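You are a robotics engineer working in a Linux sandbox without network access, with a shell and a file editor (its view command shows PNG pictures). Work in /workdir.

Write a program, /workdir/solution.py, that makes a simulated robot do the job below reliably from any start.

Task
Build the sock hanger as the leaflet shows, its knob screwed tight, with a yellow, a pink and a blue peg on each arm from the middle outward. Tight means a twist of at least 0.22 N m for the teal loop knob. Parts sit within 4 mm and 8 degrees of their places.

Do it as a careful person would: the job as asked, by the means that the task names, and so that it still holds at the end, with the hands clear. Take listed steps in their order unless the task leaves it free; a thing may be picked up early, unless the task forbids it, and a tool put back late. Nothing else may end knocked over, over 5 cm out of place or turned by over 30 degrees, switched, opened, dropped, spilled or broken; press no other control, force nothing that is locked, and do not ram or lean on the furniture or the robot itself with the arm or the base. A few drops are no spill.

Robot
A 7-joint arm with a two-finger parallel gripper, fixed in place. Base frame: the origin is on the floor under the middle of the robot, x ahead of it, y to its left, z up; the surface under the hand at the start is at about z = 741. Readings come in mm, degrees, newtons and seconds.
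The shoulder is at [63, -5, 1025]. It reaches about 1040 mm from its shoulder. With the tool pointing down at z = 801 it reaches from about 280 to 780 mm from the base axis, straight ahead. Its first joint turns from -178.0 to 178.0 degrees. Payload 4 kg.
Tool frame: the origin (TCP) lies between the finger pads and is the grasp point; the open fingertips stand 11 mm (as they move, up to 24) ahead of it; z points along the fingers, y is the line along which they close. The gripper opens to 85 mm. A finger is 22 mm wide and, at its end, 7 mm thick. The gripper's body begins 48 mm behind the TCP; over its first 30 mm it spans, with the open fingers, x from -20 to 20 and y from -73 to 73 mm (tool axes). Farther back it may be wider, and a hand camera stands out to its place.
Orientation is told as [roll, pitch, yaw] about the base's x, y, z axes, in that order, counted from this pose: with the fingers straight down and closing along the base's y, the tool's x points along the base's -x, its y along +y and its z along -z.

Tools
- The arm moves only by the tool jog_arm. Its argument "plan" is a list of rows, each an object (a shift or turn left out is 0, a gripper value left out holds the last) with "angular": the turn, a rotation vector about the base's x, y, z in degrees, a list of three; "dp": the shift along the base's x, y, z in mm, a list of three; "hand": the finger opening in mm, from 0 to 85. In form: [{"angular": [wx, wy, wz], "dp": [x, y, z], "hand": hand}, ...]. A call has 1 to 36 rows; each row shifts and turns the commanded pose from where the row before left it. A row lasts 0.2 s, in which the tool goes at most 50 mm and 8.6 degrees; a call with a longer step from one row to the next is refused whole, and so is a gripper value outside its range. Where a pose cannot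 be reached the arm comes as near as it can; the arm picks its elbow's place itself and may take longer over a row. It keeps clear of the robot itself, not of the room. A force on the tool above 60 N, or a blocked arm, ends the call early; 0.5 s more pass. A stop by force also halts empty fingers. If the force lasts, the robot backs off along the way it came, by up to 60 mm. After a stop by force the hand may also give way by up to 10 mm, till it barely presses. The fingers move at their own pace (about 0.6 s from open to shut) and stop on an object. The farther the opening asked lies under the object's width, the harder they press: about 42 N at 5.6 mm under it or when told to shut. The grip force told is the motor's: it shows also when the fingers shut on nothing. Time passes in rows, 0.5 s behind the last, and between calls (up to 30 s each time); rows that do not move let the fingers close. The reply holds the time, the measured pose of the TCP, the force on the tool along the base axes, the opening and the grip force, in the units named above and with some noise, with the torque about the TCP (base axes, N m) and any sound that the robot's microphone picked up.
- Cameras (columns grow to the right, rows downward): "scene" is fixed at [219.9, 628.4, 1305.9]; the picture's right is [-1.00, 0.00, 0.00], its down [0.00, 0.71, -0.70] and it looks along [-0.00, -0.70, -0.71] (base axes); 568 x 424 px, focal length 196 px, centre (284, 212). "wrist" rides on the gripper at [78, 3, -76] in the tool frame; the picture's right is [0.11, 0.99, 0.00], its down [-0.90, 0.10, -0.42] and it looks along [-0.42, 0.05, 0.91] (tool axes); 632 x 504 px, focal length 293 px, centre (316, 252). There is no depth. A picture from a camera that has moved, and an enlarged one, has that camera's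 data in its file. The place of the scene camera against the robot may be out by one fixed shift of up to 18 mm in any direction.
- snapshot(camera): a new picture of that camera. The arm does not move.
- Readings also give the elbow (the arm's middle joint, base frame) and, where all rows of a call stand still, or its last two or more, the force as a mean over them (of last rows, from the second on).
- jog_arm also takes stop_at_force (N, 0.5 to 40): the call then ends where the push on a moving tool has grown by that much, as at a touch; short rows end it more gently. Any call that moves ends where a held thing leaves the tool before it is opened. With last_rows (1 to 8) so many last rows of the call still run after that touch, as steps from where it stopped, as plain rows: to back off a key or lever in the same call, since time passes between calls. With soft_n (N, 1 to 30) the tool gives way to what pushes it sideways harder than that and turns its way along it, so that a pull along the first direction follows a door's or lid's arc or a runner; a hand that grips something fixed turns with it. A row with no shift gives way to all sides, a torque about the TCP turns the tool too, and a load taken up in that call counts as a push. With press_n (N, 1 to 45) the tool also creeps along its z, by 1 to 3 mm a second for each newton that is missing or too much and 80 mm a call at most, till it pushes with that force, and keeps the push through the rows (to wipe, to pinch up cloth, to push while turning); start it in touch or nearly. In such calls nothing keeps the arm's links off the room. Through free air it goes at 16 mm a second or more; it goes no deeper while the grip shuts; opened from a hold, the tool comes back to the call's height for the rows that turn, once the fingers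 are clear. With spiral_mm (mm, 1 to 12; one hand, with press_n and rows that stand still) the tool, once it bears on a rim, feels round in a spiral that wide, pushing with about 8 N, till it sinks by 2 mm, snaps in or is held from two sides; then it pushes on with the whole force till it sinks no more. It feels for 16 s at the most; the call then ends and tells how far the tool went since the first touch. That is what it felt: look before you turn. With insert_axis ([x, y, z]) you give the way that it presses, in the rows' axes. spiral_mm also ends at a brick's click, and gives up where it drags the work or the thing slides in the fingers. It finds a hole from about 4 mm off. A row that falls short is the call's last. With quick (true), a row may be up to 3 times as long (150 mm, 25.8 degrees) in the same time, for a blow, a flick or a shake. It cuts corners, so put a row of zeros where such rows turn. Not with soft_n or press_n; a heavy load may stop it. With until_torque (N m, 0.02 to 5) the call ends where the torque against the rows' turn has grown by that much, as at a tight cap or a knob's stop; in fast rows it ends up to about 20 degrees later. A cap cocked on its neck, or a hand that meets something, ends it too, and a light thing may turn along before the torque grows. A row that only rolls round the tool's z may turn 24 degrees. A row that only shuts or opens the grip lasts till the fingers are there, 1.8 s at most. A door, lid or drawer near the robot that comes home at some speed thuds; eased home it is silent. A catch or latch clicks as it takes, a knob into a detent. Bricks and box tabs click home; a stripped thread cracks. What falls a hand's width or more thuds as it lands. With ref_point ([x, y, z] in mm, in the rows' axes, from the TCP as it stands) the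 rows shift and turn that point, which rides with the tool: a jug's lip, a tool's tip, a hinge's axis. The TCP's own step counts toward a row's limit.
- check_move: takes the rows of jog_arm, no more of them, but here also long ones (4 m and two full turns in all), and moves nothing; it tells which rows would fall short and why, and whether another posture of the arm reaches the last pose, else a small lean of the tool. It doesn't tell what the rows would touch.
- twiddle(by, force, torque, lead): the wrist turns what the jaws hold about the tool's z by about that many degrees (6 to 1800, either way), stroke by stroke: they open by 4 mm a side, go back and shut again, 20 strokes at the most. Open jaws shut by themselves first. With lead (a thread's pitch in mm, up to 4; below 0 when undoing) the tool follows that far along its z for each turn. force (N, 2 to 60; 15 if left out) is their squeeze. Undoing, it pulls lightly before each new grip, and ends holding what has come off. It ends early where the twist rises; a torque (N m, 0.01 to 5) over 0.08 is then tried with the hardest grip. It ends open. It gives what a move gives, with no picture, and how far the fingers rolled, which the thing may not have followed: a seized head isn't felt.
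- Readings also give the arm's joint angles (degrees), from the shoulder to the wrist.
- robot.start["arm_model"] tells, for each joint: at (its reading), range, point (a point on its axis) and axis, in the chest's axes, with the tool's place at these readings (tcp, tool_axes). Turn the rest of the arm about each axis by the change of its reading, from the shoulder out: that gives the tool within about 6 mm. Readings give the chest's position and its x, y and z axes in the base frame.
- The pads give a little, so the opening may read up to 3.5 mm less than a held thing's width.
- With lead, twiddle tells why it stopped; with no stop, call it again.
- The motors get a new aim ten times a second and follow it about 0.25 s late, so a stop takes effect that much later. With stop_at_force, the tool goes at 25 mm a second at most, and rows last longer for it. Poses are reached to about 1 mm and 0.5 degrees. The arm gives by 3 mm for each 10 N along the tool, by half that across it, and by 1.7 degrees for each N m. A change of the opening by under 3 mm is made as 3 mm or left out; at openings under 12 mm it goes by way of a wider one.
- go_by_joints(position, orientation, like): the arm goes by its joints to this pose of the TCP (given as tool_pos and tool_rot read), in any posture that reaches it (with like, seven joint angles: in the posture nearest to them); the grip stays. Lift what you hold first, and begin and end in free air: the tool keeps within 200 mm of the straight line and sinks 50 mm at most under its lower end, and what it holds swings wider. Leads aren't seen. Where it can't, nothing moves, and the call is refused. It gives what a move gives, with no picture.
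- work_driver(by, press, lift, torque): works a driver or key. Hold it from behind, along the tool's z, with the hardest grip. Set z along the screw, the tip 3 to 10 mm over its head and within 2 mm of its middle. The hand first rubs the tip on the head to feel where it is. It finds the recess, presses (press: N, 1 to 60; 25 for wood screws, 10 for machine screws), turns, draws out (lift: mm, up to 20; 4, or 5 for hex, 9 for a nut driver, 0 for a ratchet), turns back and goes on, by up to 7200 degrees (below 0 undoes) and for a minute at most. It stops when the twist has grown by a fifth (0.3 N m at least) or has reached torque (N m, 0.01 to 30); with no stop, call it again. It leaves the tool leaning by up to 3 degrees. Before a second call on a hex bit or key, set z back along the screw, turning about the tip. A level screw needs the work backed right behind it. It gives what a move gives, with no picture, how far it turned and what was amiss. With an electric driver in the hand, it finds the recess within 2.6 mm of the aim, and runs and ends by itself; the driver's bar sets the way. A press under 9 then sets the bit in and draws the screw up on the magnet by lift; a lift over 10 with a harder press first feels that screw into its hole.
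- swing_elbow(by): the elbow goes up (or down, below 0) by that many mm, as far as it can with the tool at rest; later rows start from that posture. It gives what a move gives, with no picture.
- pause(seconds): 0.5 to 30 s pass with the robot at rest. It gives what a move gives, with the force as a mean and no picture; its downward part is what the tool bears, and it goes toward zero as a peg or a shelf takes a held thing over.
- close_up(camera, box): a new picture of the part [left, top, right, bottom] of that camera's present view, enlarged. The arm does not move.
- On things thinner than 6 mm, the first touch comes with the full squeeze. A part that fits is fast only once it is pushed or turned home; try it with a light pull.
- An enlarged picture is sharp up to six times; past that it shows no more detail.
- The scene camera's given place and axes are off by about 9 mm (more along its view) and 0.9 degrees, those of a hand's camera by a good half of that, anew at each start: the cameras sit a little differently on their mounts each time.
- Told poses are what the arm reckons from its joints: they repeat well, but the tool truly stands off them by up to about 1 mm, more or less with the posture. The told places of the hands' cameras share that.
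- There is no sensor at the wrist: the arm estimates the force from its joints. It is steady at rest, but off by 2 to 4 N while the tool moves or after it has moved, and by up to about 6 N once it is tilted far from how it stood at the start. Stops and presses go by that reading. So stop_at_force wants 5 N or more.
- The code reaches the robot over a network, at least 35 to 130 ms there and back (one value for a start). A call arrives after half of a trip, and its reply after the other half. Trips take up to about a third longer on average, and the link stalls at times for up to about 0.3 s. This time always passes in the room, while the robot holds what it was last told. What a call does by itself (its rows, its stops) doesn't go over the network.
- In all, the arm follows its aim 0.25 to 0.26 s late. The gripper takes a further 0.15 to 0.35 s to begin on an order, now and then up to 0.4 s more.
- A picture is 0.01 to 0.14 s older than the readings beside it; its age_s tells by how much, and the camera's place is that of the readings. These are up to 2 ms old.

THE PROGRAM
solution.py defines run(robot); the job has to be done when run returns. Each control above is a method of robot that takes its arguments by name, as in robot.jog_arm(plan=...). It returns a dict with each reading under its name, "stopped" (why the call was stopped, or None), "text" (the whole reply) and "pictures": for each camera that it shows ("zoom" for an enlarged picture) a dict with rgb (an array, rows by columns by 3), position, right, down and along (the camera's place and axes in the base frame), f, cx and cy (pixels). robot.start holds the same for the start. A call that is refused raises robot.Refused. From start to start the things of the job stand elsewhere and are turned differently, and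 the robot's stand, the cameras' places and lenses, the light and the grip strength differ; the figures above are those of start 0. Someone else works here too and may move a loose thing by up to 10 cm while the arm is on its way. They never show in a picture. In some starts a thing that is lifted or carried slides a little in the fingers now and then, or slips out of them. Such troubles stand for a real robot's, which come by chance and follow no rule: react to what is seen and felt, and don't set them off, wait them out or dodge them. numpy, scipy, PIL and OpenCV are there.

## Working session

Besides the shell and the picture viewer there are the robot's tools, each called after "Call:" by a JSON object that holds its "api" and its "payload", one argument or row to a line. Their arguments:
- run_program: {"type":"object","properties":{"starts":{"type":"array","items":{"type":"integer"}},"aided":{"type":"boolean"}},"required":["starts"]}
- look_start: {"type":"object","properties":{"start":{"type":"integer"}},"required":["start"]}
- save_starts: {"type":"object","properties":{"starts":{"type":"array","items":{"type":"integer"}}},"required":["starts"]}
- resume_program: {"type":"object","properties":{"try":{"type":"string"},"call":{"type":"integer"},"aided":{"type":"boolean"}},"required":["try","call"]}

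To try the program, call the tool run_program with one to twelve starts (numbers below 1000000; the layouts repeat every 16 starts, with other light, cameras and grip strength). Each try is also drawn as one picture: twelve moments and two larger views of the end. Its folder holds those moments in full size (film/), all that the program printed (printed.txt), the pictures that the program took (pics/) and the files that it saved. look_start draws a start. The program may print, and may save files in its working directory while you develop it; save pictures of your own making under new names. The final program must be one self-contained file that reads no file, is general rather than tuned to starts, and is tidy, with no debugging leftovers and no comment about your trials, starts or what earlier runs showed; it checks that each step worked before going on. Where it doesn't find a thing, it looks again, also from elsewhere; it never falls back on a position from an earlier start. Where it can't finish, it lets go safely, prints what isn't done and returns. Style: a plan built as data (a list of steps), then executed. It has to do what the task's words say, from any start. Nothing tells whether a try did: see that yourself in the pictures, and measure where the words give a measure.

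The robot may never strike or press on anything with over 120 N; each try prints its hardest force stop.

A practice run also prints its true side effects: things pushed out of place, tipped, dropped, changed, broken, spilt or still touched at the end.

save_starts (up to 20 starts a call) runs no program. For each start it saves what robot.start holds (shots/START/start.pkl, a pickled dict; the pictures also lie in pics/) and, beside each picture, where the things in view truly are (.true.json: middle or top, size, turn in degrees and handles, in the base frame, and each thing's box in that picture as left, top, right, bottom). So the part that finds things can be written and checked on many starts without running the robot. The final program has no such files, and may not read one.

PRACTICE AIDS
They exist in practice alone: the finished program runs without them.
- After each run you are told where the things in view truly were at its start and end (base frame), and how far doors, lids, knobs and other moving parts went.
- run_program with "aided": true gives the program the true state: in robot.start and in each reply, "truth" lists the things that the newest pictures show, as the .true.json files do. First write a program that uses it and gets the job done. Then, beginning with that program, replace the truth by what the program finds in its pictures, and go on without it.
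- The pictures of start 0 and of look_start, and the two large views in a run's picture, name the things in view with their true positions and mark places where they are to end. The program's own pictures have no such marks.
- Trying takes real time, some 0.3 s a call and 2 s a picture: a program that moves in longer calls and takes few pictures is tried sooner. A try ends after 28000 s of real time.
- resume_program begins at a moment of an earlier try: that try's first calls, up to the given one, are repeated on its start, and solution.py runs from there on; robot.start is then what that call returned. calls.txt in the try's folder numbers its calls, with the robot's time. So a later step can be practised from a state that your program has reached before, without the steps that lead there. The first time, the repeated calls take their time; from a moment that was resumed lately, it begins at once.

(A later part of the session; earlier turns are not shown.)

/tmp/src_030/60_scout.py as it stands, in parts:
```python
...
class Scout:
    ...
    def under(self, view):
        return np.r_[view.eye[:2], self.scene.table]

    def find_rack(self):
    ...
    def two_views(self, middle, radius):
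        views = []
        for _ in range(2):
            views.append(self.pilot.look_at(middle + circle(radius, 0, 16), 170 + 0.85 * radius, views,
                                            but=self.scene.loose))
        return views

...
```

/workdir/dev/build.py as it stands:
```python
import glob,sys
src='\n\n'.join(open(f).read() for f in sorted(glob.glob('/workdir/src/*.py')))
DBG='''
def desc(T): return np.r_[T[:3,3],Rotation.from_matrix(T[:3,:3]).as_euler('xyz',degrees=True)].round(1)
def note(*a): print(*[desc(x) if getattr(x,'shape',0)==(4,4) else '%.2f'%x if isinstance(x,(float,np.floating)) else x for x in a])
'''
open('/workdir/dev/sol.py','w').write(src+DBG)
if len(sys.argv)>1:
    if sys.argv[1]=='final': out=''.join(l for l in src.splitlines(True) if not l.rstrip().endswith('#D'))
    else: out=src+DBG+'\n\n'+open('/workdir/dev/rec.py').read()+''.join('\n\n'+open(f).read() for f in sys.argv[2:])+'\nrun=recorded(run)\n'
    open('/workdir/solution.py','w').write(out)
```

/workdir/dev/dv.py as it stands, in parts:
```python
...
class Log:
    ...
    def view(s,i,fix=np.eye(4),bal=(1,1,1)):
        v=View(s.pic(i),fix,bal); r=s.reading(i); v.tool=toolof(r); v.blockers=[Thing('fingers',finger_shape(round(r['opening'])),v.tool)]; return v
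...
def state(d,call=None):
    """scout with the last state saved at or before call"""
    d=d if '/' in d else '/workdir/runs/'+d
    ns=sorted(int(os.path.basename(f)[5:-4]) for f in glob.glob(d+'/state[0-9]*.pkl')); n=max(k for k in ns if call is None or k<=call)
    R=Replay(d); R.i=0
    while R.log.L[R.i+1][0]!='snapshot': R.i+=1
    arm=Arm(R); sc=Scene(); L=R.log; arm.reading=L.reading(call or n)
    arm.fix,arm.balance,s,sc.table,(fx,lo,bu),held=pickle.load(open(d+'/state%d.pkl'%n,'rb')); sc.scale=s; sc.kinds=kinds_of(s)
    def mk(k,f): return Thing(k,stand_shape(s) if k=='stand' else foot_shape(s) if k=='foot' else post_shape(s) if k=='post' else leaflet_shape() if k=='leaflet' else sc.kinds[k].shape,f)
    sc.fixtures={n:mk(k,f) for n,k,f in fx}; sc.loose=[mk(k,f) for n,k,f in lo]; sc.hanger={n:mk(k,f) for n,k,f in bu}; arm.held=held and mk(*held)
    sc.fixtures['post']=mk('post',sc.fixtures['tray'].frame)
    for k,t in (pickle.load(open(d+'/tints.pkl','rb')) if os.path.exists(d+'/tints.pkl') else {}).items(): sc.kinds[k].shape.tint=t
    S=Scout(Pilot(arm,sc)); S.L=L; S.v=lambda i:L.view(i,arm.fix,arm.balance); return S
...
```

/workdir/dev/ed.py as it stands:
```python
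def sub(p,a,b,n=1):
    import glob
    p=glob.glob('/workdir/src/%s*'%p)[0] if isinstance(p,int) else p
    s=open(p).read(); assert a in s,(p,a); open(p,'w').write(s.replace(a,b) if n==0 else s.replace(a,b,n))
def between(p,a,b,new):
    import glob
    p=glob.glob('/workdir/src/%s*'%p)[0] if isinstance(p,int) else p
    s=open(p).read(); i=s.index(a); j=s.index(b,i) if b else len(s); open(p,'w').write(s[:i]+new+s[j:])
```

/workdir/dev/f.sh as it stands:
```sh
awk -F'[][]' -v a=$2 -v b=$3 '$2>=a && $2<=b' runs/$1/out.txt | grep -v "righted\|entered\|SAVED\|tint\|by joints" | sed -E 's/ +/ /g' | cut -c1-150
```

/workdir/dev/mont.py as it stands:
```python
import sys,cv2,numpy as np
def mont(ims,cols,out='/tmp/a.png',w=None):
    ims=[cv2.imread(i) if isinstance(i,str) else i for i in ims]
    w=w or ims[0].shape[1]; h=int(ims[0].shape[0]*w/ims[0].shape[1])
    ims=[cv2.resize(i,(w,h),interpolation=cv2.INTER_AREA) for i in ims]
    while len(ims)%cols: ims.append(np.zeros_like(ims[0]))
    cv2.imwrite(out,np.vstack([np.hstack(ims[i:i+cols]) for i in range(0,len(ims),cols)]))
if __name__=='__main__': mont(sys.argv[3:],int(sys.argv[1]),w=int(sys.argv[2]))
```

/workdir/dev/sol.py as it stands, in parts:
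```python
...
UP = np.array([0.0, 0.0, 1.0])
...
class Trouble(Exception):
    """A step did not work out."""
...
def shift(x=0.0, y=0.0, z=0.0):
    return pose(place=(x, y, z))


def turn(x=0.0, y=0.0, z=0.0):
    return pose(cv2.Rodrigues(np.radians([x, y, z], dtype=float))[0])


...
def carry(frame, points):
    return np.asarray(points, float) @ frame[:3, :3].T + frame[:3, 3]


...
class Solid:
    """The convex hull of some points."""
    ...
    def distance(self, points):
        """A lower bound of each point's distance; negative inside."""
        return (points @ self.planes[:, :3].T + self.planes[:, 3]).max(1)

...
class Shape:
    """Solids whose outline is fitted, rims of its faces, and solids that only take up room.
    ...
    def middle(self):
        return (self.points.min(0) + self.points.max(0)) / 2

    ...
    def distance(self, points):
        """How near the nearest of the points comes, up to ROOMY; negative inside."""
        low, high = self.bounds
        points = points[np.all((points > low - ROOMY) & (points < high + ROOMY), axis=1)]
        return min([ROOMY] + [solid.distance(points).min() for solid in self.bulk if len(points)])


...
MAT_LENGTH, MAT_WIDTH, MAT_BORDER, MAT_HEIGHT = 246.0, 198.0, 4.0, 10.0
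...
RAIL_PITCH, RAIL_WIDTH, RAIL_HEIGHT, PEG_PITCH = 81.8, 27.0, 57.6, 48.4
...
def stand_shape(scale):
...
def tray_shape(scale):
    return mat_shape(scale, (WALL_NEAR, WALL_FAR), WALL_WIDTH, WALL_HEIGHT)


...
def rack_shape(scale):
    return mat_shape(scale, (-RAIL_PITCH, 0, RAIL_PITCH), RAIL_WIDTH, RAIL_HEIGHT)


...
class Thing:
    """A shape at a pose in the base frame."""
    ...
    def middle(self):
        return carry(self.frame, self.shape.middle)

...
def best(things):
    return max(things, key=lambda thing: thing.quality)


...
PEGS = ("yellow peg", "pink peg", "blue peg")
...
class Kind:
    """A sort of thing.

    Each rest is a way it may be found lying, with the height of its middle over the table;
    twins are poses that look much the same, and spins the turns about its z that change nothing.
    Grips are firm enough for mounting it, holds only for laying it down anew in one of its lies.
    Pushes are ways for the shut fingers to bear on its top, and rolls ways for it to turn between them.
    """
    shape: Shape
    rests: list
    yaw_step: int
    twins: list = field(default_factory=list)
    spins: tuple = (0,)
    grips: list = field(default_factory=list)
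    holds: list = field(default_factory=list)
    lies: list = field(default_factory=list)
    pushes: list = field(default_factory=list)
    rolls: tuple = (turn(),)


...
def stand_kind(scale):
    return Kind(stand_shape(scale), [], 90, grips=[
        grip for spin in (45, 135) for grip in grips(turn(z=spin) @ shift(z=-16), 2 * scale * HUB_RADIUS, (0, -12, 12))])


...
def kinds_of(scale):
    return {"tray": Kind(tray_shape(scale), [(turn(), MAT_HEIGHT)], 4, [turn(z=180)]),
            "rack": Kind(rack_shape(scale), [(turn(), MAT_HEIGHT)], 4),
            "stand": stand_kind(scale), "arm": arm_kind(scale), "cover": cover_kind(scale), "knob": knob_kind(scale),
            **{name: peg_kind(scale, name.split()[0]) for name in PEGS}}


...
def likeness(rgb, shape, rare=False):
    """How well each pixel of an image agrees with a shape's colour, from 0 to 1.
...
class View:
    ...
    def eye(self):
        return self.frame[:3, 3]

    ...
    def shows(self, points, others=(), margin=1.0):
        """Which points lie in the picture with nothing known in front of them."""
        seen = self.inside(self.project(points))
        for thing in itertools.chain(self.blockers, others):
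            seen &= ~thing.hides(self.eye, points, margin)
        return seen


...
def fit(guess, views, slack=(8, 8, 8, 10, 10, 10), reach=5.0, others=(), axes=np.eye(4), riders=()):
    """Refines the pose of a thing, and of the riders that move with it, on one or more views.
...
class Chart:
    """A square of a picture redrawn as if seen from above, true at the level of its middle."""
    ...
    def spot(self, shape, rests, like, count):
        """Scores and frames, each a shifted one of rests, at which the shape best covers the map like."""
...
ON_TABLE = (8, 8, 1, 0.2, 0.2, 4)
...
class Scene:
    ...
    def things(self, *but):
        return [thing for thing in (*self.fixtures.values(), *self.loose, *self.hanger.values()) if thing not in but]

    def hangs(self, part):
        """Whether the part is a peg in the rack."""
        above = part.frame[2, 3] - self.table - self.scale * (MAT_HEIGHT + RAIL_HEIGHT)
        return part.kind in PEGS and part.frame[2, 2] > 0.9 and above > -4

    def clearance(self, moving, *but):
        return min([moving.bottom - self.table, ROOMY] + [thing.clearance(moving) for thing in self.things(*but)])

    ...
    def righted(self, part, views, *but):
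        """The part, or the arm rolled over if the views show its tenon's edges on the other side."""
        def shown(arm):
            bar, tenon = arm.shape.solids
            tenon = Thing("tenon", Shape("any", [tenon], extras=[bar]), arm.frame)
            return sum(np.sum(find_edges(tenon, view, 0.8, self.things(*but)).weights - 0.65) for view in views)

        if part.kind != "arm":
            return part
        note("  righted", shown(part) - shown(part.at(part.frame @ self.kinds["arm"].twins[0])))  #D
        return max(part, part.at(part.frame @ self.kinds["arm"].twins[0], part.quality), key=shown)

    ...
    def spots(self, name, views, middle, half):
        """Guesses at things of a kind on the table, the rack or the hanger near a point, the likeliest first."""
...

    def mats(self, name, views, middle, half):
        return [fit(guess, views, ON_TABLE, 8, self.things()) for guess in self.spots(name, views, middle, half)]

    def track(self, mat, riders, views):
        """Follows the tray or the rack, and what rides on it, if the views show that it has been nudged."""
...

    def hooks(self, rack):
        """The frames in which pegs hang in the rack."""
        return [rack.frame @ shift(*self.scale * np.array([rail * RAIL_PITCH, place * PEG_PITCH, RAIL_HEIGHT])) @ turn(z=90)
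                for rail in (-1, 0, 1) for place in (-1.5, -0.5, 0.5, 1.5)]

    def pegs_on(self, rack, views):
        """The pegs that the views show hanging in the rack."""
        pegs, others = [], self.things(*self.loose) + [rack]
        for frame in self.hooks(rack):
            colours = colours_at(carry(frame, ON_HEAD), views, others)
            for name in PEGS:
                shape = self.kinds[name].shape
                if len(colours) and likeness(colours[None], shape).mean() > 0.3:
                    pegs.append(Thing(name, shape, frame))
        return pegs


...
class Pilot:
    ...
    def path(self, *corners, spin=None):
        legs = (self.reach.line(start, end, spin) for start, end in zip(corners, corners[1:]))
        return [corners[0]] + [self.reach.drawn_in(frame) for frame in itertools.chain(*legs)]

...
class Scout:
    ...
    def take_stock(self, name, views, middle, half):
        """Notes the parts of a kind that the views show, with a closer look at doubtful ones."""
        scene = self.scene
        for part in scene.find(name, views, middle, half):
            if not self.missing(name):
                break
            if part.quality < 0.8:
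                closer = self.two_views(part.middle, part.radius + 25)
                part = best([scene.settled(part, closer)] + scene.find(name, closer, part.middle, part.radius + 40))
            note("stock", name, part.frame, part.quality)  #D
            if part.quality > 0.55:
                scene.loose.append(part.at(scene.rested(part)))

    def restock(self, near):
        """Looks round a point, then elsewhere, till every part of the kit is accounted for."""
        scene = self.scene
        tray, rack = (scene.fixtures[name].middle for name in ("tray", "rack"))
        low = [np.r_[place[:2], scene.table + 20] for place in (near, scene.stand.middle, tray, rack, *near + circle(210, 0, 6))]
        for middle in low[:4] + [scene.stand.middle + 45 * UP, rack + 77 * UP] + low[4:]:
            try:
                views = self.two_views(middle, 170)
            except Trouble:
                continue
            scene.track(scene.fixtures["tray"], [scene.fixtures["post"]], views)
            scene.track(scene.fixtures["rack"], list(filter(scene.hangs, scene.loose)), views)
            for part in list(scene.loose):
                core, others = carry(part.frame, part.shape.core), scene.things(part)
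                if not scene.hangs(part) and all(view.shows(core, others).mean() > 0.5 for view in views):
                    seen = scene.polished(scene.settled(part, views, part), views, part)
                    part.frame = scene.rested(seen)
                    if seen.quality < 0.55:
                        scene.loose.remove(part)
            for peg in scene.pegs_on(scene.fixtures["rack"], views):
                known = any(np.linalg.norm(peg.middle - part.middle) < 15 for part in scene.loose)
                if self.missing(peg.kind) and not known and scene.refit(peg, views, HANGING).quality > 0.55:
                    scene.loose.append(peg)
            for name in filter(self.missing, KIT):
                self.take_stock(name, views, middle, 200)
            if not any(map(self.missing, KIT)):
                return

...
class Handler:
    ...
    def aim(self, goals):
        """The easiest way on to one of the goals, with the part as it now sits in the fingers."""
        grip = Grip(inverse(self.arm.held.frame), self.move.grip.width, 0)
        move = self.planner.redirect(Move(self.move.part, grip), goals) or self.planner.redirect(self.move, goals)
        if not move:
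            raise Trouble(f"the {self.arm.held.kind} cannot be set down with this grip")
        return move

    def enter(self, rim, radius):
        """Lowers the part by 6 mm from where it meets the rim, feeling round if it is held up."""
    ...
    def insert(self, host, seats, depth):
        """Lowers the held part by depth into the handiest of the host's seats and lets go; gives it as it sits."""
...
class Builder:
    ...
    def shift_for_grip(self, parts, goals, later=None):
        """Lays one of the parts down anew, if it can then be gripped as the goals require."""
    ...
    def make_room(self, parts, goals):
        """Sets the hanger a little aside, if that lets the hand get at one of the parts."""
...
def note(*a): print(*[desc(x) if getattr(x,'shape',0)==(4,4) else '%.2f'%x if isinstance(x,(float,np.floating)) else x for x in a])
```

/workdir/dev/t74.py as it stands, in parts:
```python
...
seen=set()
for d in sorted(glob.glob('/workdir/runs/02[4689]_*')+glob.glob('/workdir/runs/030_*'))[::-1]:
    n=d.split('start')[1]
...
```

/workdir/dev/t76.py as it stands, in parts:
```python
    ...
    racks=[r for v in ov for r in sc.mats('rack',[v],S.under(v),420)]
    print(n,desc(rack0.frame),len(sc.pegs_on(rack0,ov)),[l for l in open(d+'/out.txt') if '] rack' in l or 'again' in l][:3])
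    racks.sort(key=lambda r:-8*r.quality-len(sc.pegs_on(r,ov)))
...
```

```bash
cd /workdir; python3 - <<'E'
import sys; sys.path.insert(0,'dev')
from ed import *
sub(30,'''    def mats(self, name, views, middle, half):
        return [fit(guess, views, ON_TABLE, 8, self.things()) for guess in self.spots(name, views, middle, half)]

''','')
sub(30,'''    def hooks(self, rack):
        """The frames in which pegs hang in the rack."""
        return [rack.frame @ shift(*self.scale * np.array([rail * RAIL_PITCH, place * PEG_PITCH, RAIL_HEIGHT])) @ turn(z=90)
                for rail in (-1, 0, 1) for place in (-1.5, -0.5, 0.5, 1.5)]
''','''    def hooks(self, rack):
        """The frames in which pegs hang in the rack."""
        return [rack.frame @ shift(*self.scale * np.array([rail * RAIL_PITCH, place * PEG_PITCH, RAIL_HEIGHT])) @ turn(z=90)
                for rail in (-1, 0, 1) for place in (-1.5, -0.5, 0.5, 1.5)]

    def racks(self, view):
        """Guesses at the rack, wherever the view shows rows of coloured heads."""
        rack = Thing("rack", rack_shape(self.scale), np.eye(4))
        head = self.kinds[PEGS[0]].shape.solids[0]
        heads = Shape("any", [Solid(carry(hook, head.points)) for hook in self.hooks(rack)])
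        level = self.table + self.scale * MAT_HEIGHT
        chart = Chart(view, (*view.eye[:2], level + heads.middle[2]), 480, 3, self.things())
        like = np.max([likeness(chart.rgb, self.kinds[name].shape, rare=True) for name in PEGS], axis=0)
        rests = [shift(z=level) @ turn(z=yaw) for yaw in range(0, 180, 3)]
        return [rack.at(frame, score) for score, frame in chart.spot(heads, rests, like, 3)]
''')
sub(30,'''    def clearance(self, moving, *but):''','''    def shown(self, part, views):
        """Whether each of the views shows enough of the part to tell its distance."""
        return all(view.shows(carry(part.frame, part.shape.core), self.things(part)).mean() > 0.5 for view in views)

    def clearance(self, moving, *but):''')
sub(30,'''        def shown(arm):
            bar, tenon''','''        def evidence(arm):
            bar, tenon''')
sub(30,'''note("  righted", shown(part) - shown(part''','''note("  righted", evidence(part) - evidence(part''')
sub(30,"key=shown)","key=evidence)")
E
cat > dev/t75.py <<'E'
from dv import *
import time
seen=set(); k=int(sys.argv[1]); i=0
for d in sorted(glob.glob('/workdir/runs/02[4689]_*')+glob.glob('/workdir/runs/03*_*'))[::-1]:
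    n=d.split('start')[1]
    if n in seen: continue
    seen.add(n); i+=1
    if i%2!=k: continue
    ns=sorted(int(os.path.basename(f)[5:-4]) for f in glob.glob(d+'/state[0-9]*.pkl'))
    S=state(d,ns[0]); sc=S.scene; tray=sc.fixtures.pop('tray'); sc.fixtures.pop('post'); rack0=sc.fixtures.pop('rack')
    for p in PEGS: sc.kinds[p].shape.tint=0
    at=lambda w:[int(l[1:l.index(']')]) for l in open(d+'/out.txt') if w in l][0]
    sc.loose=[]
    ov=[S.v(p) for p in S.L.pics[:4]]
    t=time.time(); racks=[r for v in ov for r in sc.racks(v)]; t=time.time()-t
    e=lambda r:np.linalg.norm(r.middle-rack0.middle)
    q=lambda a,b:max([r.quality for r in racks if a<=e(r)<b]+[0])
    print(n,'good %.2f near %.2f far %.2f'%(q(0,12),q(12,120),q(120,9999)),'err %.1f'%(e(best(racks)) if racks else -1),'%.1fs'%t,flush=True)
E
(python3 dev/t75.py 0 >/tmp/a.txt 2>&1 & sleep 3; python3 dev/t75.py 1 > /tmp/b.txt 2>&1; wait); cat /tmp/a.txt /tmp/b.txt | sort -n | paste - -
```

```text
32 good 0.66 near 0.51 far 0.00 err 2.0 1.4s	33 good 0.57 near 0.45 far 0.00 err 1.0 1.9s
34 good 0.76 near 0.57 far 0.00 err 2.5 1.4s	35 good 0.64 near 0.48 far 0.00 err 3.4 1.7s
36 good 0.73 near 0.59 far 0.00 err 2.5 1.7s	37 good 0.49 near 0.48 far 0.00 err 0.7 1.9s
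38 good 0.70 near 0.54 far 0.00 err 1.6 2.2s	39 good 0.66 near 0.50 far 0.00 err 2.0 1.7s
40 good 0.50 near 0.47 far 0.00 err 0.9 2.0s	41 good 0.72 near 0.52 far 0.00 err 3.0 1.8s
42 good 0.68 near 0.56 far 0.00 err 2.1 2.0s	43 good 0.76 near 0.61 far 0.00 err 2.0 2.0s
44 good 0.58 near 0.48 far 0.00 err 1.4 1.8s	45 good 0.75 near 0.56 far 0.00 err 2.0 2.4s
46 good 0.69 near 0.56 far 0.00 err 1.1 1.8s	47 good 0.71 near 0.59 far 0.00 err 0.7 1.6s
48 good 0.60 near 0.48 far 0.00 err 2.6 2.2s	49 good 0.39 near 0.34 far 0.00 err 1.0 2.6s
50 good 0.67 near 0.53 far 0.00 err 0.6 2.6s	51 good 0.70 near 0.53 far 0.00 err 2.8 2.1s
52 good 0.60 near 0.48 far 0.00 err 3.7 1.9s	53 good 0.52 near 0.48 far 0.00 err 1.0 2.1s
54 good 0.67 near 0.55 far 0.00 err 2.2 1.8s	55 good 0.58 near 0.48 far 0.00 err 1.7 1.6s
56 good 0.54 near 0.47 far 0.00 err 1.3 1.6s	57 good 0.74 near 0.57 far 0.00 err 1.1 2.0s
58 good 0.72 near 0.56 far 0.00 err 1.5 2.0s	59 good 0.75 near 0.62 far 0.00 err 2.0 1.9s
60 good 0.60 near 0.48 far 0.00 err 1.7 2.3s	61 good 0.80 near 0.62 far 0.00 err 1.0 1.6s
62 good 0.62 near 0.52 far 0.00 err 2.0 1.9s	63 good 0.73 near 0.61 far 0.00 err 0.2 1.9s
64 good 0.74 near 0.57 far 0.00 err 1.9 1.9s	65 good 0.49 near 0.49 far 0.00 err 48.3 1.9s
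66 good 0.63 near 0.48 far 0.00 err 4.9 1.5s	67 good 0.67 near 0.53 far 0.00 err 1.6 1.9s
68 good 0.69 near 0.57 far 0.00 err 3.3 2.2s	69 good 0.62 near 0.50 far 0.00 err 1.6 2.1s
70 good 0.69 near 0.57 far 0.00 err 2.5 1.9s	71 good 0.69 near 0.53 far 0.00 err 1.8 1.9s
72 good 0.63 near 0.49 far 0.00 err 0.6 2.1s	73 good 0.70 near 0.53 far 0.00 err 1.0 1.9s
74 good 0.56 near 0.50 far 0.00 err 3.2 1.8s	75 good 0.67 near 0.55 far 0.00 err 2.5 1.6s
76 good 0.67 near 0.54 far 0.00 err 4.0 1.9s	77 good 0.80 near 0.60 far 0.00 err 0.5 1.6s
78 good 0.71 near 0.56 far 0.00 err 1.7 1.8s	79 good 0.68 near 0.52 far 0.00 err 2.1 2.3s
80 good 0.68 near 0.51 far 0.00 err 4.6 1.9s	81 good 0.69 near 0.54 far 0.00 err 1.6 1.9s
82 good 0.62 near 0.50 far 0.00 err 2.3 1.4s	83 good 0.66 near 0.52 far 0.00 err 1.1 1.5s
84 good 0.78 near 0.59 far 0.00 err 2.4 1.6s	85 good 0.62 near 0.50 far 0.00 err 1.4 1.4s
86 good 0.63 near 0.50 far 0.00 err 2.3 1.8s	
```

```bash
cd /workdir; python3 - <<'E'
import sys; sys.path.insert(0,'dev')
from ed import *
between(60,"    def under(self, view):","            pegs = scene.pegs_on(rack, views)\n",'''    def find_rack(self):
        scene = self.scene
        racks = [rack for view in self.overviews for rack in scene.racks(view)]
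        if not racks:
            raise Trouble("the rack is not in sight")
        rack = best(racks)
        for enough in (12, 9):
            views = self.two_views(rack.middle + 35 * UP, 160)
            guesses = [rack, *itertools.chain(*map(scene.racks, views))]
            rack = max((fit(guess, views, ON_TABLE, 8) for guess in guesses),
                       key=lambda rack: 8 * rack.quality + len(scene.pegs_on(rack, views)))
''')
E
sed -n 72,125p src/60_scout.py; cat dev/ed.py
```

```text
            raise Trouble("the leaflet is not in sight")
        return leaflet

    def find_rack(self):
        scene = self.scene
        racks = [rack for view in self.overviews for rack in scene.racks(view)]
        if not racks:
            raise Trouble("the rack is not in sight")
        rack = best(racks)
        for enough in (12, 9):
            views = self.two_views(rack.middle + 35 * UP, 160)
            guesses = [rack, *itertools.chain(*map(scene.racks, views))]
            rack = max((fit(guess, views, ON_TABLE, 8) for guess in guesses),
                       key=lambda rack: 8 * rack.quality + len(scene.pegs_on(rack, views)))
            pegs = scene.pegs_on(rack, views)
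            note("rack", rack.frame, rack.quality, len(pegs))  #D
            if len(pegs) >= enough:
                break
        else:
            raise Trouble("the pegs are not in sight")
        for name in {peg.kind for peg in pegs}:
            heads = np.vstack([carry(peg.frame, ON_HEAD) for peg in pegs if peg.kind == name])
            learn_tint(scene.kinds[name].shape, colours_at(heads, views))
            note("tint", name, scene.kinds[name].shape.tint)  #D
        scene.loose += pegs
        return rack

    def find_tray(self):
        scene = self.scene
        arms = [fit(guess, [view]) for view in self.overviews
                for guess in scene.spots("arm", [view], self.under(view), 380)[:12]]
        if not arms or best(arms).quality < 0.4:
            raise Trouble("the arms are not in sight")
        middle = np.median([arm.middle for arm in arms if arm.quality > 0.75 * best(arms).quality], axis=0)
        middle += 35 * self.arm.reach.outward(middle)
        views = self.two_views(middle, 220)
        for name in ("arm", "cover", "knob"):
            self.take_stock(name, views, middle, 260)
        trays = scene.mats("tray", views, middle, 260)
        if not trays or best(trays).quality < 0.5:
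            raise Trouble("the tray is not in sight")
        scene.fixtures["post"] = Thing("post", post_shape(scene.scale), best(trays).frame)
        return best(trays)

    def two_views(self, middle, radius):
        views = []
        for _ in range(2):
            views.append(self.pilot.look_at(middle + circle(radius, 0, 16), 170 + 0.85 * radius, views,
                                            but=self.scene.loose))
        return views

    def missing(self, name):
        return KIT[name] - sum(thing.kind == name for thing in self.scene.things() + self.arm.load(self.arm.frame))

def sub(p,a,b,n=1):
    import glob
    p=glob.glob('/workdir/src/%s*'%p)[0] if isinstance(p,int) else p
    s=open(p).read(); assert a in s,(p,a); open(p,'w').write(s.replace(a,b) if n==0 else s.replace(a,b,n))
def between(p,a,b,new):
    import glob
    p=glob.glob('/workdir/src/%s*'%p)[0] if isinstance(p,int) else p
    s=open(p).read(); i=s.index(a); j=s.index(b,i) if b else len(s); open(p,'w').write(s[:i]+new+s[j:])
```

```bash
cd /workdir; python3 - <<'E'
import sys; sys.path.insert(0,'dev')
from ed import *
sub(60,'''        scene = self.scene
        arms = [fit(guess, [view]) for view in self.overviews
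                for guess in scene.spots("arm", [view], self.under(view), 380)[:12]]
''','''        scene = self.scene
        scene.loose = list(filter(scene.hangs, scene.loose))
        arms = [fit(guess, [view]) for view in self.overviews
                for guess in scene.spots("arm", [view], (*view.eye[:2], scene.table), 380)[:12]]
''')
sub(60,'''        trays = scene.mats("tray", views, middle, 260)
''','''        trays = [fit(guess, views, ON_TABLE, 8, scene.things()) for guess in scene.spots("tray", views, middle, 260)]
''')
sub(60,"            if part.quality < 0.8:\n                closer","            if part.quality < 0.8 or not scene.shown(part, views):\n                closer")
sub(60,'''                core, others = carry(part.frame, part.shape.core), scene.things(part)
                if not scene.hangs(part) and all(view.shows(core, others).mean() > 0.5 for view in views):
''','''                if not scene.hangs(part) and scene.shown(part, views):
''')
sub(15,"Kind(tray_shape(scale), [(turn(), MAT_HEIGHT)], 4, [turn(z=180)]),\n            \"rack\": Kind(rack_shape(scale), [(turn(), MAT_HEIGHT)], 4),","Kind(tray_shape(scale), [(turn(), MAT_HEIGHT)], 4), \"rack\": Kind(rack_shape(scale)),")
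sub(15,"    rests: list\n    yaw_step: int\n","    rests: list = field(default_factory=list)\n    yaw_step: int = 180\n")
sub(15,"Kind(stand_shape(scale), [], 90, grips=[","Kind(stand_shape(scale), grips=[")
sub(30,'Thing("rack", rack_shape(self.scale), np.eye(4))','Thing("rack", self.kinds["rack"].shape, np.eye(4))')
sub(80,'''            if not move:
                if parts and (self.shift_for_grip(parts, goals) or self.make_room(parts, goals)):
                    continue
                raise Trouble(f"the {name} is out of the hand's reach" if parts else f"one {name} is missing")
''','''            if not parts:
                raise Trouble(f"one {name} is missing")
            if not move:
                if self.shift_for_grip(parts, goals) or self.make_room(parts, goals):
                    continue
                self.scout.restock(parts[0].middle)
                raise Trouble(f"the {name} is out of the hand's reach")
''')
E
cat >> dev/t75.py <<'E'
    vs=[S.v(p) for p in [p for p in S.L.pics if p<=at('] rack')][-2:]]
    g=[best(racks)]+[r for v in vs for r in sc.racks(v)]
    r2=max((fit(x,vs,ON_TABLE,8) for x in g),key=lambda r:8*r.quality+len(sc.pegs_on(r,vs)))
    print(n,'x close err %.1f q %.2f pegs %d'%(e(r2),r2.quality,len(sc.pegs_on(r2,vs))),flush=True)
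E
(python3 dev/t75.py 0 >/tmp/a.txt 2>&1 & sleep 3; python3 dev/t75.py 1 > /tmp/b.txt 2>&1; wait); cat /tmp/a.txt /tmp/b.txt | grep -v good | sort -n | paste - - - -
sh dev/f.sh 030_start79 140 190; sh dev/f.sh 030_start80 195 230;  sh dev/f.sh 030_start80 730 770
```

```text
32 x close err 0.0 q 0.52 pegs 12	33 x close err 0.0 q 0.51 pegs 12	34 x close err 0.0 q 0.52 pegs 12	35 x close err 0.1 q 0.51 pegs 12
36 x close err 0.0 q 0.47 pegs 12	37 x close err 0.0 q 0.50 pegs 12	38 x close err 0.0 q 0.58 pegs 12	39 x close err 0.0 q 0.49 pegs 12
40 x close err 0.0 q 0.46 pegs 12	41 x close err 0.0 q 0.49 pegs 12	42 x close err 0.0 q 0.47 pegs 12	43 x close err 0.0 q 0.53 pegs 12
44 x close err 0.0 q 0.49 pegs 12	45 x close err 0.0 q 0.46 pegs 12	46 x close err 0.1 q 0.53 pegs 12	47 x close err 0.0 q 0.47 pegs 10
48 x close err 0.0 q 0.60 pegs 12	49 x close err 0.0 q 0.42 pegs 12	50 x close err 0.0 q 0.53 pegs 12	51 x close err 0.0 q 0.54 pegs 12
52 x close err 0.0 q 0.43 pegs 12	53 x close err 0.0 q 0.48 pegs 12	54 x close err 0.0 q 0.51 pegs 12	55 x close err 0.0 q 0.48 pegs 12
56 x close err 0.0 q 0.50 pegs 12	57 x close err 0.0 q 0.49 pegs 12	58 x close err 0.0 q 0.60 pegs 12	59 x close err 0.0 q 0.48 pegs 12
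60 x close err 0.0 q 0.49 pegs 12	61 x close err 0.0 q 0.48 pegs 12	62 x close err 0.0 q 0.50 pegs 12	63 x close err 0.0 q 0.51 pegs 12
64 x close err 0.0 q 0.52 pegs 12	65 x close err 0.4 q 0.48 pegs 11	66 x close err 0.1 q 0.50 pegs 12	67 x close err 0.0 q 0.52 pegs 12
68 x close err 0.0 q 0.54 pegs 12	69 x close err 0.1 q 0.43 pegs 12	70 x close err 0.0 q 0.51 pegs 12	71 x close err 0.0 q 0.48 pegs 12
72 x close err 0.0 q 0.46 pegs 12	73 x close err 0.0 q 0.51 pegs 12	74 x close err 0.0 q 0.52 pegs 12	75 x close err 0.0 q 0.39 pegs 12
76 x close err 0.0 q 0.44 pegs 12	77 x close err 0.0 q 0.47 pegs 12	78 x close err 0.0 q 0.52 pegs 12	79 x close err 0.2 q 0.55 pegs 10
80 x close err 0.0 q 0.59 pegs 12	81 x close err 0.0 q 0.53 pegs 12	82 x close err 0.0 q 0.49 pegs 12	83 x close err 0.0 q 0.46 pegs 12
84 x close err 0.0 q 0.53 pegs 12	85 x close err 0.0 q 0.47 pegs 12	86 x close err 0.0 q 0.49 pegs 12	
[140] held [ 2. 0. -2.6 -0.1 -0.6 -0. ] 0.89 25.60 
[140] host [-0.2 0.1 -0. -0. 0. -0.1] 0.89
[146] held [-0.9 -0.1 0.9 0.1 0.1 0.1] 0.89 25.60 
[146] down 1 [-1.1 -0.7 2. -0. 0.1 0.1] [-0.44 0.7 0.4 ]
[149] sighting arm 2 [ 0.2 2.9 1. -0. 0.5 -1.8] 0.01
[152] hanger [-0.1 0.5 -0. 0. 0. 0. ] 0.59
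[156] hanger sought [-0.6 0.8 0. 0. 0. 0.2] 0.59
[160] hanger sought [-0.5 0.5 0. 0. 0. 0.1] 0.63
[164] sighting arm 2 [0.2 0.2 1.6 0.4 0.6 0.1] 0.00
[164] Trying again to set the four arms into the hub, as the arm 2 is not in its place.
[166] hanger [ 0.3 0.1 -0. 0. 0. -0.2] 0.97
[170] sighting arm 1 [ 1.2 0.4 1. 0.5 1.2 -0.2] 0.00
[170] sighting arm 2 [-0.1 0.6 -0.3 -0.3 -0.2 -0.2] 0.01
[170] sighting arm 3 [ 0.2 -0.9 0.5 0.4 0.3 0.5] 0.00
[177] stock arm [510.4 445.2 762.3 0.3 5.8 74.1] 0.97
[177] take arm [510.4 445.2 763.4 0.3 5.8 74.1] grip [ 14. 0. 25. 180. 0. 180.] 25.52 0.00 10
[181] hanger [ 0.8 0.6 -0. 0. -0. 0.4] 1.00
[183] seen [ 0.3 -0.3 -1.5 0. -0.3 0.1] 1.00
[188] shut 25.60 [ 0. 0.6 -0.7 -0.2 -0. -0.2] [0.62 1.35 0.95]
[196] sighting cover [ 0.7 0.5 1.9 0. 0.5 -0.3] 0.83
[196] take knob [ 634.4 410.9 752.5 1.4 2.7 -125.6] grip [ 0. 0. 27. 180. 0. 180.] 32.43 0.00 10
[200] hanger [-0.6 0.5 0. -0. 0. 0.1] 1.00
[202] seen [-1.1 0.5 -0.8 -1.5 -2. -0.4] 0.81
[207] shut 32.40 [ 0.3 -0.8 0.2 -0.2 -0. -0.2] [-0.79 0.57 0.03]
[209] Trying again to set the knob on the stud, as the arm does not get where it is sent (stopped in row 9: the held thing left the tool; the commande
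[209] set down [592.2 71.8 742.7 0. 0. 107. ]
[210] Trying again to set the knob on the stud, as the knob slipped out of the fingers.
[212] hanger [-0. 0.2 -0. 0. -0. 0.5] 1.00
[219] sighting knob [ 0. -0.1 0. 0. 0. -0.1] 0.00
[226] stock knob [ 585.3 186.6 759.4 91.7 -72.6 -131. ] 0.99
[226] carry hanger [ 0. 0. 0. 0. 0. 40.]
[732] track tray [-0.6 0.1 -1. -0. 0. -0.2] 0.74
[732] take pink peg [ 537.3 527.3 757.6 -49. 89.1 -151.9] grip [-20.9 0. 17. 180. 45. 180. ] 23.98 3.00 10
[737] seen [ 1. 0.1 -0.2 0.1 -0.6 0.5] 1.00
[742] shut 0.00 [-0.4 -0.3 -0.4 -0.3 0.1 0.1] [ 0.98 -1.27 0.94]
[744] Trying again to hang a pink peg in each middle slot, as the fingers did not get the pink peg.
[747] hanger [-0. 0. 0. -0. 0. -0.] 0.00
[751] hanger sought [-0.7 0. -0. 0. -0. 0.1] 0.90
[758] sighting pink peg on arm 1 [ 0. 0. -0. -0. 0. 0.] 0.00
[768] track tray [-0.6 -0. -0.7 -0. 0.1 -0.2] 0.79
[768] stock pink peg [ 485.6 446.6 755.8 -81.1 88.3 -174.8] 0.92
[768] take pink peg [ 485.6 446.6 757.9 -81.1 88.3 -174.8] grip [-13.7 0. -18.2 90. -12. 90. ] 69.70 13.20 10
```

```bash
cd /workdir; python3 dev/calls.py 030_start79 132 150; grep -n "^\[1[34]" runs/030_start79/out.txt | cut -c1-160; python3 dev/pics.py 030_start79 3 600 138 140 146 149 152 156; cat src/40_arm.py
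```

```text
132 jog_ 3 [0. 0. 0.]  -> [586.0, 508.1, 802.5] [0.4, 11.5, 176.2] F [-0.41, -1.18, 1.08] T [0.26, 0.03, -0.12] o 25.6 j [ 44  68 -15  36  25  70 -60]  
133 jog_ 7 [ 0.  0. 44.]  -> [586.5, 507.9, 846.6] [0.4, 11.5, 176.2] F [0.13, -0.42, 0.05] T [0.19, -0.18, -0.11] o 25.6 j [ 44  66 -15  33  24  76 -58]  
134 jog_ 8 [ -0.    0.  197.4]  -> [586.1, 507.7, 1044.6] [-5.9, 16.3, 174.4] F [0.71, 0.84, 1.93] T [-0.07, 0.03, -0.15] o 25.6 j [ 46  57 -14  19  22  91 -54]  
135 jog_ 12 [  25.3 -167.5   -0.8]  -> [612.1, 341.3, 1043.2] [-0.1, 12.0, 129.1] F [0.79, -1.43, 0.14] T [0.39, 0.11, -0.11] o 25.6 j [ 36  54  -7  24  18 102 -87]  
136 close_up  []
137 jog_ 5 [ -0.6  -1.  -76. ]  -> [611.2, 340.1, 967.3] [-0.1, 12.0, 128.6] F [-0.87, -0.04, -0.13] T [0.26, -0.33, -0.14] o 25.6 j [ 34  52 -10  42  20  87 -93]  
138 close_up  []
139 jog_ 4 [ 1.3 -0.  -8.6] {'stop_at_force': 7.0} -> [612.6, 340.2, 958.8] [0.7, 11.4, 128.8] F [-0.06, -0.78, 0.34] T [0.35, -0.04, -0.07] o 25.6 j [ 34  53 -10  41  20  88 -92]  
140 close_up  []
141 jog_ 3 [ 0.9 -1.4 -1.7] {'stop_at_force': 7.0} -> [613.5, 338.3, 957.2] [0.5, 11.9, 128.7] F [1.53, -0.13, 1.13] T [0.17, 0.19, -0.15] o 25.6 j [ 34  53 -10  42  20  87 -92]  
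142 jog_ 3 [-0.   0.5 -2.1] {'stop_at_force': 7.0} -> [614.1, 339.2, 954.6] [0.5, 11.9, 128.7] F [1.71, 1.3, 1.26] T [-0.01, 0.18, -0.05] o 25.6 j [ 34  53 -10  41  20  87 -92]  
143 jog_ 5 [ 0.   0.  -4.5]  -> [613.6, 338.9, 950.6] [0.5, 11.9, 128.7] F [-0.03, -0.79, -0.04] T [0.28, -0.1, 0.05] o 25.6 j [ 34  53 -10  42  20  86 -93]  
144 jog_ 4 [ 0.   0.  -2.5]  -> [614.0, 339.0, 947.9] [0.5, 11.9, 128.7] F [-0.08, -0.51, -0.25] T [0.31, -0.15, -0.05] o 25.6 j [ 34  53 -10  42  20  86 -93]  
145 jog_ 6 [  0.    0.  -16.3] {'stop_at_force': 7} -> [614.1, 338.9, 931.7] [0.5, 11.9, 128.7] F [-0.52, 0.19, 0.15] T [0.26, -0.16, 0.04] o 25.6 j [ 34  54 -10  45  20  83 -93]  
146 close_up  []
147 jog_ 3 [0. 0. 0.]  -> [614.1, 338.9, 931.8] [0.5, 11.9, 128.7] F [-0.55, 0.17, 0.46] T [0.27, -0.16, 0.04] o 36.0 j [ 34  54 -10  45  20  83 -93]  
148 jog_ 6 [-6.7  9.2 53.8]  -> [607.1, 348.2, 986.1] [0.5, 11.9, 128.8] F [-0.32, 1.88, -0.76] T [-0.06, -0.14, -0.14] o 36.0 j [ 36  53  -9  36  19  92 -92]  
149 close_up  []
150 jog_ 4 [ 0.   0.  32.1]  -> [606.7, 347.7, 1018.2] [0.5, 11.9, 128.8] F [-1.21, 0.84, 1.5] T [0.01, -0.39, -0.02] o 36.0 j [ 36  53  -9  29  19  98 -90]  
47:[132]   shut 25.60 [-0.2 -0.3  0.1  0.1 -0.1 -0.4] [-0.41 -1.18  1.08]
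48:[136]   hanger [ 0.1  0.  -0.   0.   0.   0. ] 0.77
49:[138]   held [ 0.1 -0.  -0.3 -0.5  0.6  0.4] 0.79 25.60 
50:[138]   host [ 0.4 -0.5 -0.  -0.   0.   0.1] 0.88
51:[140]   held [ 2.   0.  -2.6 -0.1 -0.6 -0. ] 0.89 25.60 
52:[140]   host [-0.2  0.1 -0.  -0.   0.  -0.1] 0.89
53:[143]   entered 3.50 [ 0.14  0.12 -3.51] [-0.03 -0.79 -0.04]
54:[144]   entered 6 [ 0.54  0.22 -6.21] [-0.08 -0.51 -0.25]
55:[146]   held [-0.9 -0.1  0.9  0.1  0.1  0.1] 0.89 25.60 
56:[146]   down 1 [-1.1 -0.7  2.  -0.   0.1  0.1] [-0.44  0.7   0.4 ]
57:[149]   sighting arm 2 [ 0.2  2.9  1.  -0.   0.5 -1.8] 0.01
# ---------------------------------------------------------------- the arm

EMPTY = 4.0
GIVE = 0.3
EASINGS = np.array([shift(20 * out) @ turn(8 * side, 8 * lean)
                    for out, side, lean in sorted(itertools.product(range(-4, 5), repeat=3), key=np.linalg.norm)])


def tool_frame(reading):
    return pose(Rotation.from_euler("xyz", reading["tool_rot"], degrees=True).as_matrix(), reading["tool_pos"]) @ DOWN


def lean_and_spin(frame):
    """Splits a tool orientation into a spin about the vertical and a lean away from it."""
    lean = swing(-UP, frame[:3, 2])
    return turn_between(np.eye(4), lean), bearing((inverse(lean) @ frame @ DOWN)[:3, 0])


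class Reach:
    """An elbow-up model of the arm, for judging poses before the robot is asked."""

    def __init__(self, start):
        model = start["arm_model"]
        base, shoulder, _, elbow, _, wrist, _ = np.array(model["point"])
        self.shoulder = np.array([base[0], base[1], shoulder[2]]) + start["chest position"]
        self.upper = np.linalg.norm(elbow - shoulder)
        self.fore = np.linalg.norm(wrist - elbow)
        self.hand = np.linalg.norm(model["tcp"] - wrist)
        self.missed = []

    def wrist(self, frames):
        return frames[..., :3, 3] - self.hand * frames[..., :3, 2] - self.shoulder

    def outward(self, point):
        return unit((point - self.shoulder) * (1, 1, 0))

    def joints(self, frames):
        """The seven joint angles for a frame or for each of a stack of frames."""
        wrist = self.wrist(frames)
        x, y, z = np.split(wrist, 3, axis=-1)
        bend = np.arccos(np.clip((x * x + y * y + z * z - self.upper ** 2 - self.fore ** 2) / (2 * self.upper * self.fore), -1, 1))
        pitch = np.arctan2(np.hypot(x, y), z) + np.arctan2(self.upper * np.sin(bend), self.fore + self.upper * np.cos(bend))
        out = unit(wrist * (1, 1, 0))
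        forearm = np.stack([out * np.cos(pitch) - UP * np.sin(pitch), np.cross(UP, out), out * np.sin(pitch) + UP * np.cos(pitch)], -2)
        rest = (forearm @ frames[..., :3, :3])[..., None, :, :]
        return np.degrees(np.concatenate([
            np.arctan2(y, x), pitch - bend, 0 * bend, bend, -np.arctan2(rest[..., 1, 2], rest[..., 0, 2]),
            np.arccos(np.clip(rest[..., 2, 2], -1, 1)), np.arctan2(rest[..., 2, 1], rest[..., 2, 0])], -1))

    def strain(self, frames):
        """Zero for a comfortable pose, infinite beyond the joints' ends; it grows toward them and toward missed goals."""
        bend, twist, flex, roll = np.moveaxis(self.joints(frames), -1, 0)[3:]
        shares = np.array([(36 - bend) / 20, (bend - 122) / 18, (abs(twist) - 70) / 50,
                           (35 - flex) / 20, (flex - 102) / 11, (abs(roll) - 140) / 32])
        apart = (np.linalg.norm((self.wrist(frames) - self.wrist(goal))[..., :2], axis=-1) for goal in self.missed)
        return np.where(shares > 1, np.inf, np.maximum(shares, 0) ** 2).sum(0) + sum(3 * np.exp(-far / 80) for far in apart)

    def forearm(self, frame):
        heading, pitch, _, bend = self.joints(frame)[:4]
        return Thing("forearm", FOREARM, shift(*self.shoulder + self.wrist(frame)) @ turn(z=heading) @ turn(y=pitch + bend))

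    def eased(self, frame):
        """The frame, shifted and leant as little as brings it within the joints' range."""
        base = shift(*frame[:3, 3]) @ turn(z=bearing(self.wrist(frame)))
        frames = base @ EASINGS @ inverse(base) @ frame
        return frames[np.argmax(self.strain(frames) < np.inf)]

    def drawn_in(self, frame):
        """The frame, moved level toward the shoulder as far as the arm's length demands."""
        wrist = self.wrist(frame)
        excess = np.hypot(*wrist[:2]) - np.sqrt((0.99 * (self.upper + self.fore)) ** 2 - wrist[2] ** 2)
        return shift(*(-max(excess, 0) * unit(wrist * (1, 1, 0)))) @ frame

    def winding(self, frame, joints):
        """The tool's spin, counted with the full turn that these joint angles stand for."""
        rough = bearing(self.wrist(frame)) + 0.7 * joints[4] + joints[6] - 180
        return rough + wrap(lean_and_spin(frame)[1] - rough)

    def line(self, start, goal, spin=None, step=40.0):
        """Frames, one a row, from start to goal; spin is the turn about the vertical on the way."""
        (lean, first), (last_lean, last) = lean_and_spin(start), lean_and_spin(goal)
        spin = wrap(last - first) if spin is None else spin
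        rows = int(max(gap(start, goal)[0] / step, (abs(spin) + np.linalg.norm(last_lean - lean)) / 8)) + 1
        return [shift(*(start[:3, 3] + share * (goal - start)[:3, 3])) @ turn(*(lean + share * (last_lean - lean)))
                @ turn(z=first + share * spin) @ DOWN for share in np.arange(1, rows + 1) / rows]


class Arm:
    """The robot's controls in terms of frames, and its wrist camera."""

    def __init__(self, robot):
        self.robot = robot
        self.reading = robot.start
        self.held = None
        self.strength = 0.0
        self.reach = Reach(robot.start)
        self.lens = View(robot.snapshot(camera="wrist")["pictures"]["wrist"])
        self.mount = inverse(self.frame) @ self.lens.told
        self.fix = np.eye(4)
        self.balance = np.ones(3)

    @property
    def frame(self):
        return tool_frame(self.reading)

    @property
    def opening(self):
        return self.reading["opening"]

    @property
    def force(self):
        return np.array(self.reading.get("mean force", self.reading["ft_force"]))

    @property
    def twist(self):
        return self.reading["wrist_torque"][2]

    @property
    def wound_up(self):
        """Whether the elbow has drifted far to one side."""
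        return abs(self.reading["joint angles"][2]) > 40

    def load(self, frame):
        """What the fingers hold, as a list, with the tool at that frame."""
        return [self.held.at(frame @ self.held.frame)] if self.held else []

    def do(self, control, **arguments):
        try:
            self.reading = getattr(self.robot, control)(**arguments)
        except self.robot.Refused as refusal:
            raise Trouble(f"{control} was refused: {refusal}") from None
        if self.held and self.opening < EMPTY:
            lost, self.held = self.held, None
            raise Trouble(f"the {lost.kind} slipped out of the fingers")
        return self.reading

    def rows(self, frames):
        rows, here = [], self.frame
        for frame in frames:
            distance, degrees = gap(here, frame)
            parts = int(max(distance / 49, degrees / 8.5)) + 1
            rows += parts * [{"dp": ((frame - here)[:3, 3] / parts).tolist(),
                              "angular": (turn_between(here, frame) / parts).tolist()}]
            here = frame
        return rows

    def follow(self, frames, **options):
        """Goes through the frames and settles; gives the reason if the robot stopped short."""
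        rows = self.rows(frames) + [{}, {}]
        for first in range(0, len(rows), 36):
            if self.do("jog_arm", plan=rows[first:first + 36], **options)["stopped"]:
                break
        return self.reading["stopped"]

    def slide(self, goal, step=40.0, **options):
        return self.follow(self.reach.line(self.frame, goal, step=step), **options)

    def creep(self, goal, force=7.0):
        """Moves slowly to the goal; tells whether it got there without meeting anything."""
        way, free = unit((goal - self.frame)[:3, 3]), self.force
        for _ in range(2):
            if not self.slide(goal, 5, stop_at_force=force):
                return True
            note("  creep stop", gap(self.frame, goal), free, self.force, self.reading["ft_force"])  #D
            if (free - self.force) @ way > 0.7 * force:
                break
        return False

    def stir(self, radius):
        """Feels round in a level spiral, keeping the push that the hand has, and ends in its middle."""
        turns = np.linspace(0, 3, 31)[1:]
        self.follow([shift(*carry(turn(z=360 * done), (radius * min(1, done / 2), 0, 0))) @ self.frame for done in turns]
                    + [self.frame])

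    def press(self, floor, free):
        """Pushes down, at most to the floor, then takes the push off; tells whether it met a firm stop."""
        push = 0.0
        for _ in range(40):
            height = self.frame[2, 3]
            self.follow([shift(z=-1.2) @ self.frame])
            push, sunk = (self.force - free)[2], height - self.frame[2, 3]
            if push > 16 or (push > 8 and sunk < 0.6) or self.frame[2, 3] < floor:
                break
        note("  pressed", _, self.frame[2, 3] - floor, push)  #D
        self.follow([shift(z=GIVE * push) @ self.frame])
        return push > 4

    def wring(self, width):
        """Grips, turns clockwise till that gets hard or pries the fingers apart, and opens; gives the twist that they bore.

        The torque reading drifts as the arm moves, so the twist is its change on letting go.
        """
        free = self.twist
        self.grip(0)
        self.strength = self.reading["grasp_force"]
        for _ in range(8):
            if self.twist - free > 0.38 or abs(self.opening - width) > 3:
                break
            self.follow([self.frame @ turn(z=3)])
        loaded, opening = self.twist, self.opening
        note("  wring", _, free, loaded, self.opening, self.strength)  #D
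        self.grip(max(opening, width) + 10)
        if opening < width - 3:
            raise Trouble("the fingers have lost the knob")
        return loaded - self.twist

    def spin_to(self, goal):
        """The turn about the vertical that leads to the goal within the wrist's range."""
        return self.reach.winding(goal, self.reach.joints(goal)) - self.reach.winding(self.frame, self.reading["joint angles"])

    def by_joints(self, goal):
        """Goes to the goal, if the robot finds a way, and ends with the elbow up."""
        orientation = Rotation.from_matrix((goal @ DOWN)[:3, :3]).as_euler("xyz", degrees=True)
        with contextlib.suppress(self.robot.Refused):
            self.reading = self.robot.go_by_joints(position=goal[:3, 3].tolist(), orientation=orientation.tolist(),
                                                   like=self.reach.joints(goal).tolist())
        note("  by joints", self.reading["joint angles"], self.reach.joints(goal), REC.log[-1][2].get("refused"))  #D

    def grip(self, opening):
        self.do("jog_arm", plan=[{"hand": float(np.clip(opening, 0, 85))}, {}, {}])

    def vantage(self, frame):
        """The camera of the whole picture with the tool at that frame."""
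        view = copy.copy(self.lens)
        view.frame = frame @ self.mount @ self.fix
        view.blockers = [Thing("fingers", finger_shape(round(self.opening)), frame)] + self.load(frame)
        return view

    def look(self, points=None, margin=8.0):
        """A picture, enlarged to the given points with a margin in mm round them."""
        whole = self.vantage(self.frame)
        middle, size = whole.size / 2, whole.size
        if points is not None:
            pixels = np.clip(whole.project(points), 0, whole.size)
            border = margin * whole.focus / max(carry(inverse(whole.frame), points)[:, 2].min(), 80)
            size = whole.size * np.clip(((np.ptp(pixels, axis=0) + 2 * border) / whole.size).max(), 1 / 6, 1)
            middle = np.clip((pixels.min(0) + pixels.max(0)) / 2, size / 2, whole.size - size / 2)
        corners = np.r_[middle - size / 2, middle + size / 2].round().astype(int).tolist()
        view = View(self.robot.close_up(camera="wrist", box=corners)["pictures"]["zoom"], self.fix, self.balance)
        view.tool = view.told @ inverse(self.mount)
        view.blockers = self.vantage(view.tool).blockers
        return view
```

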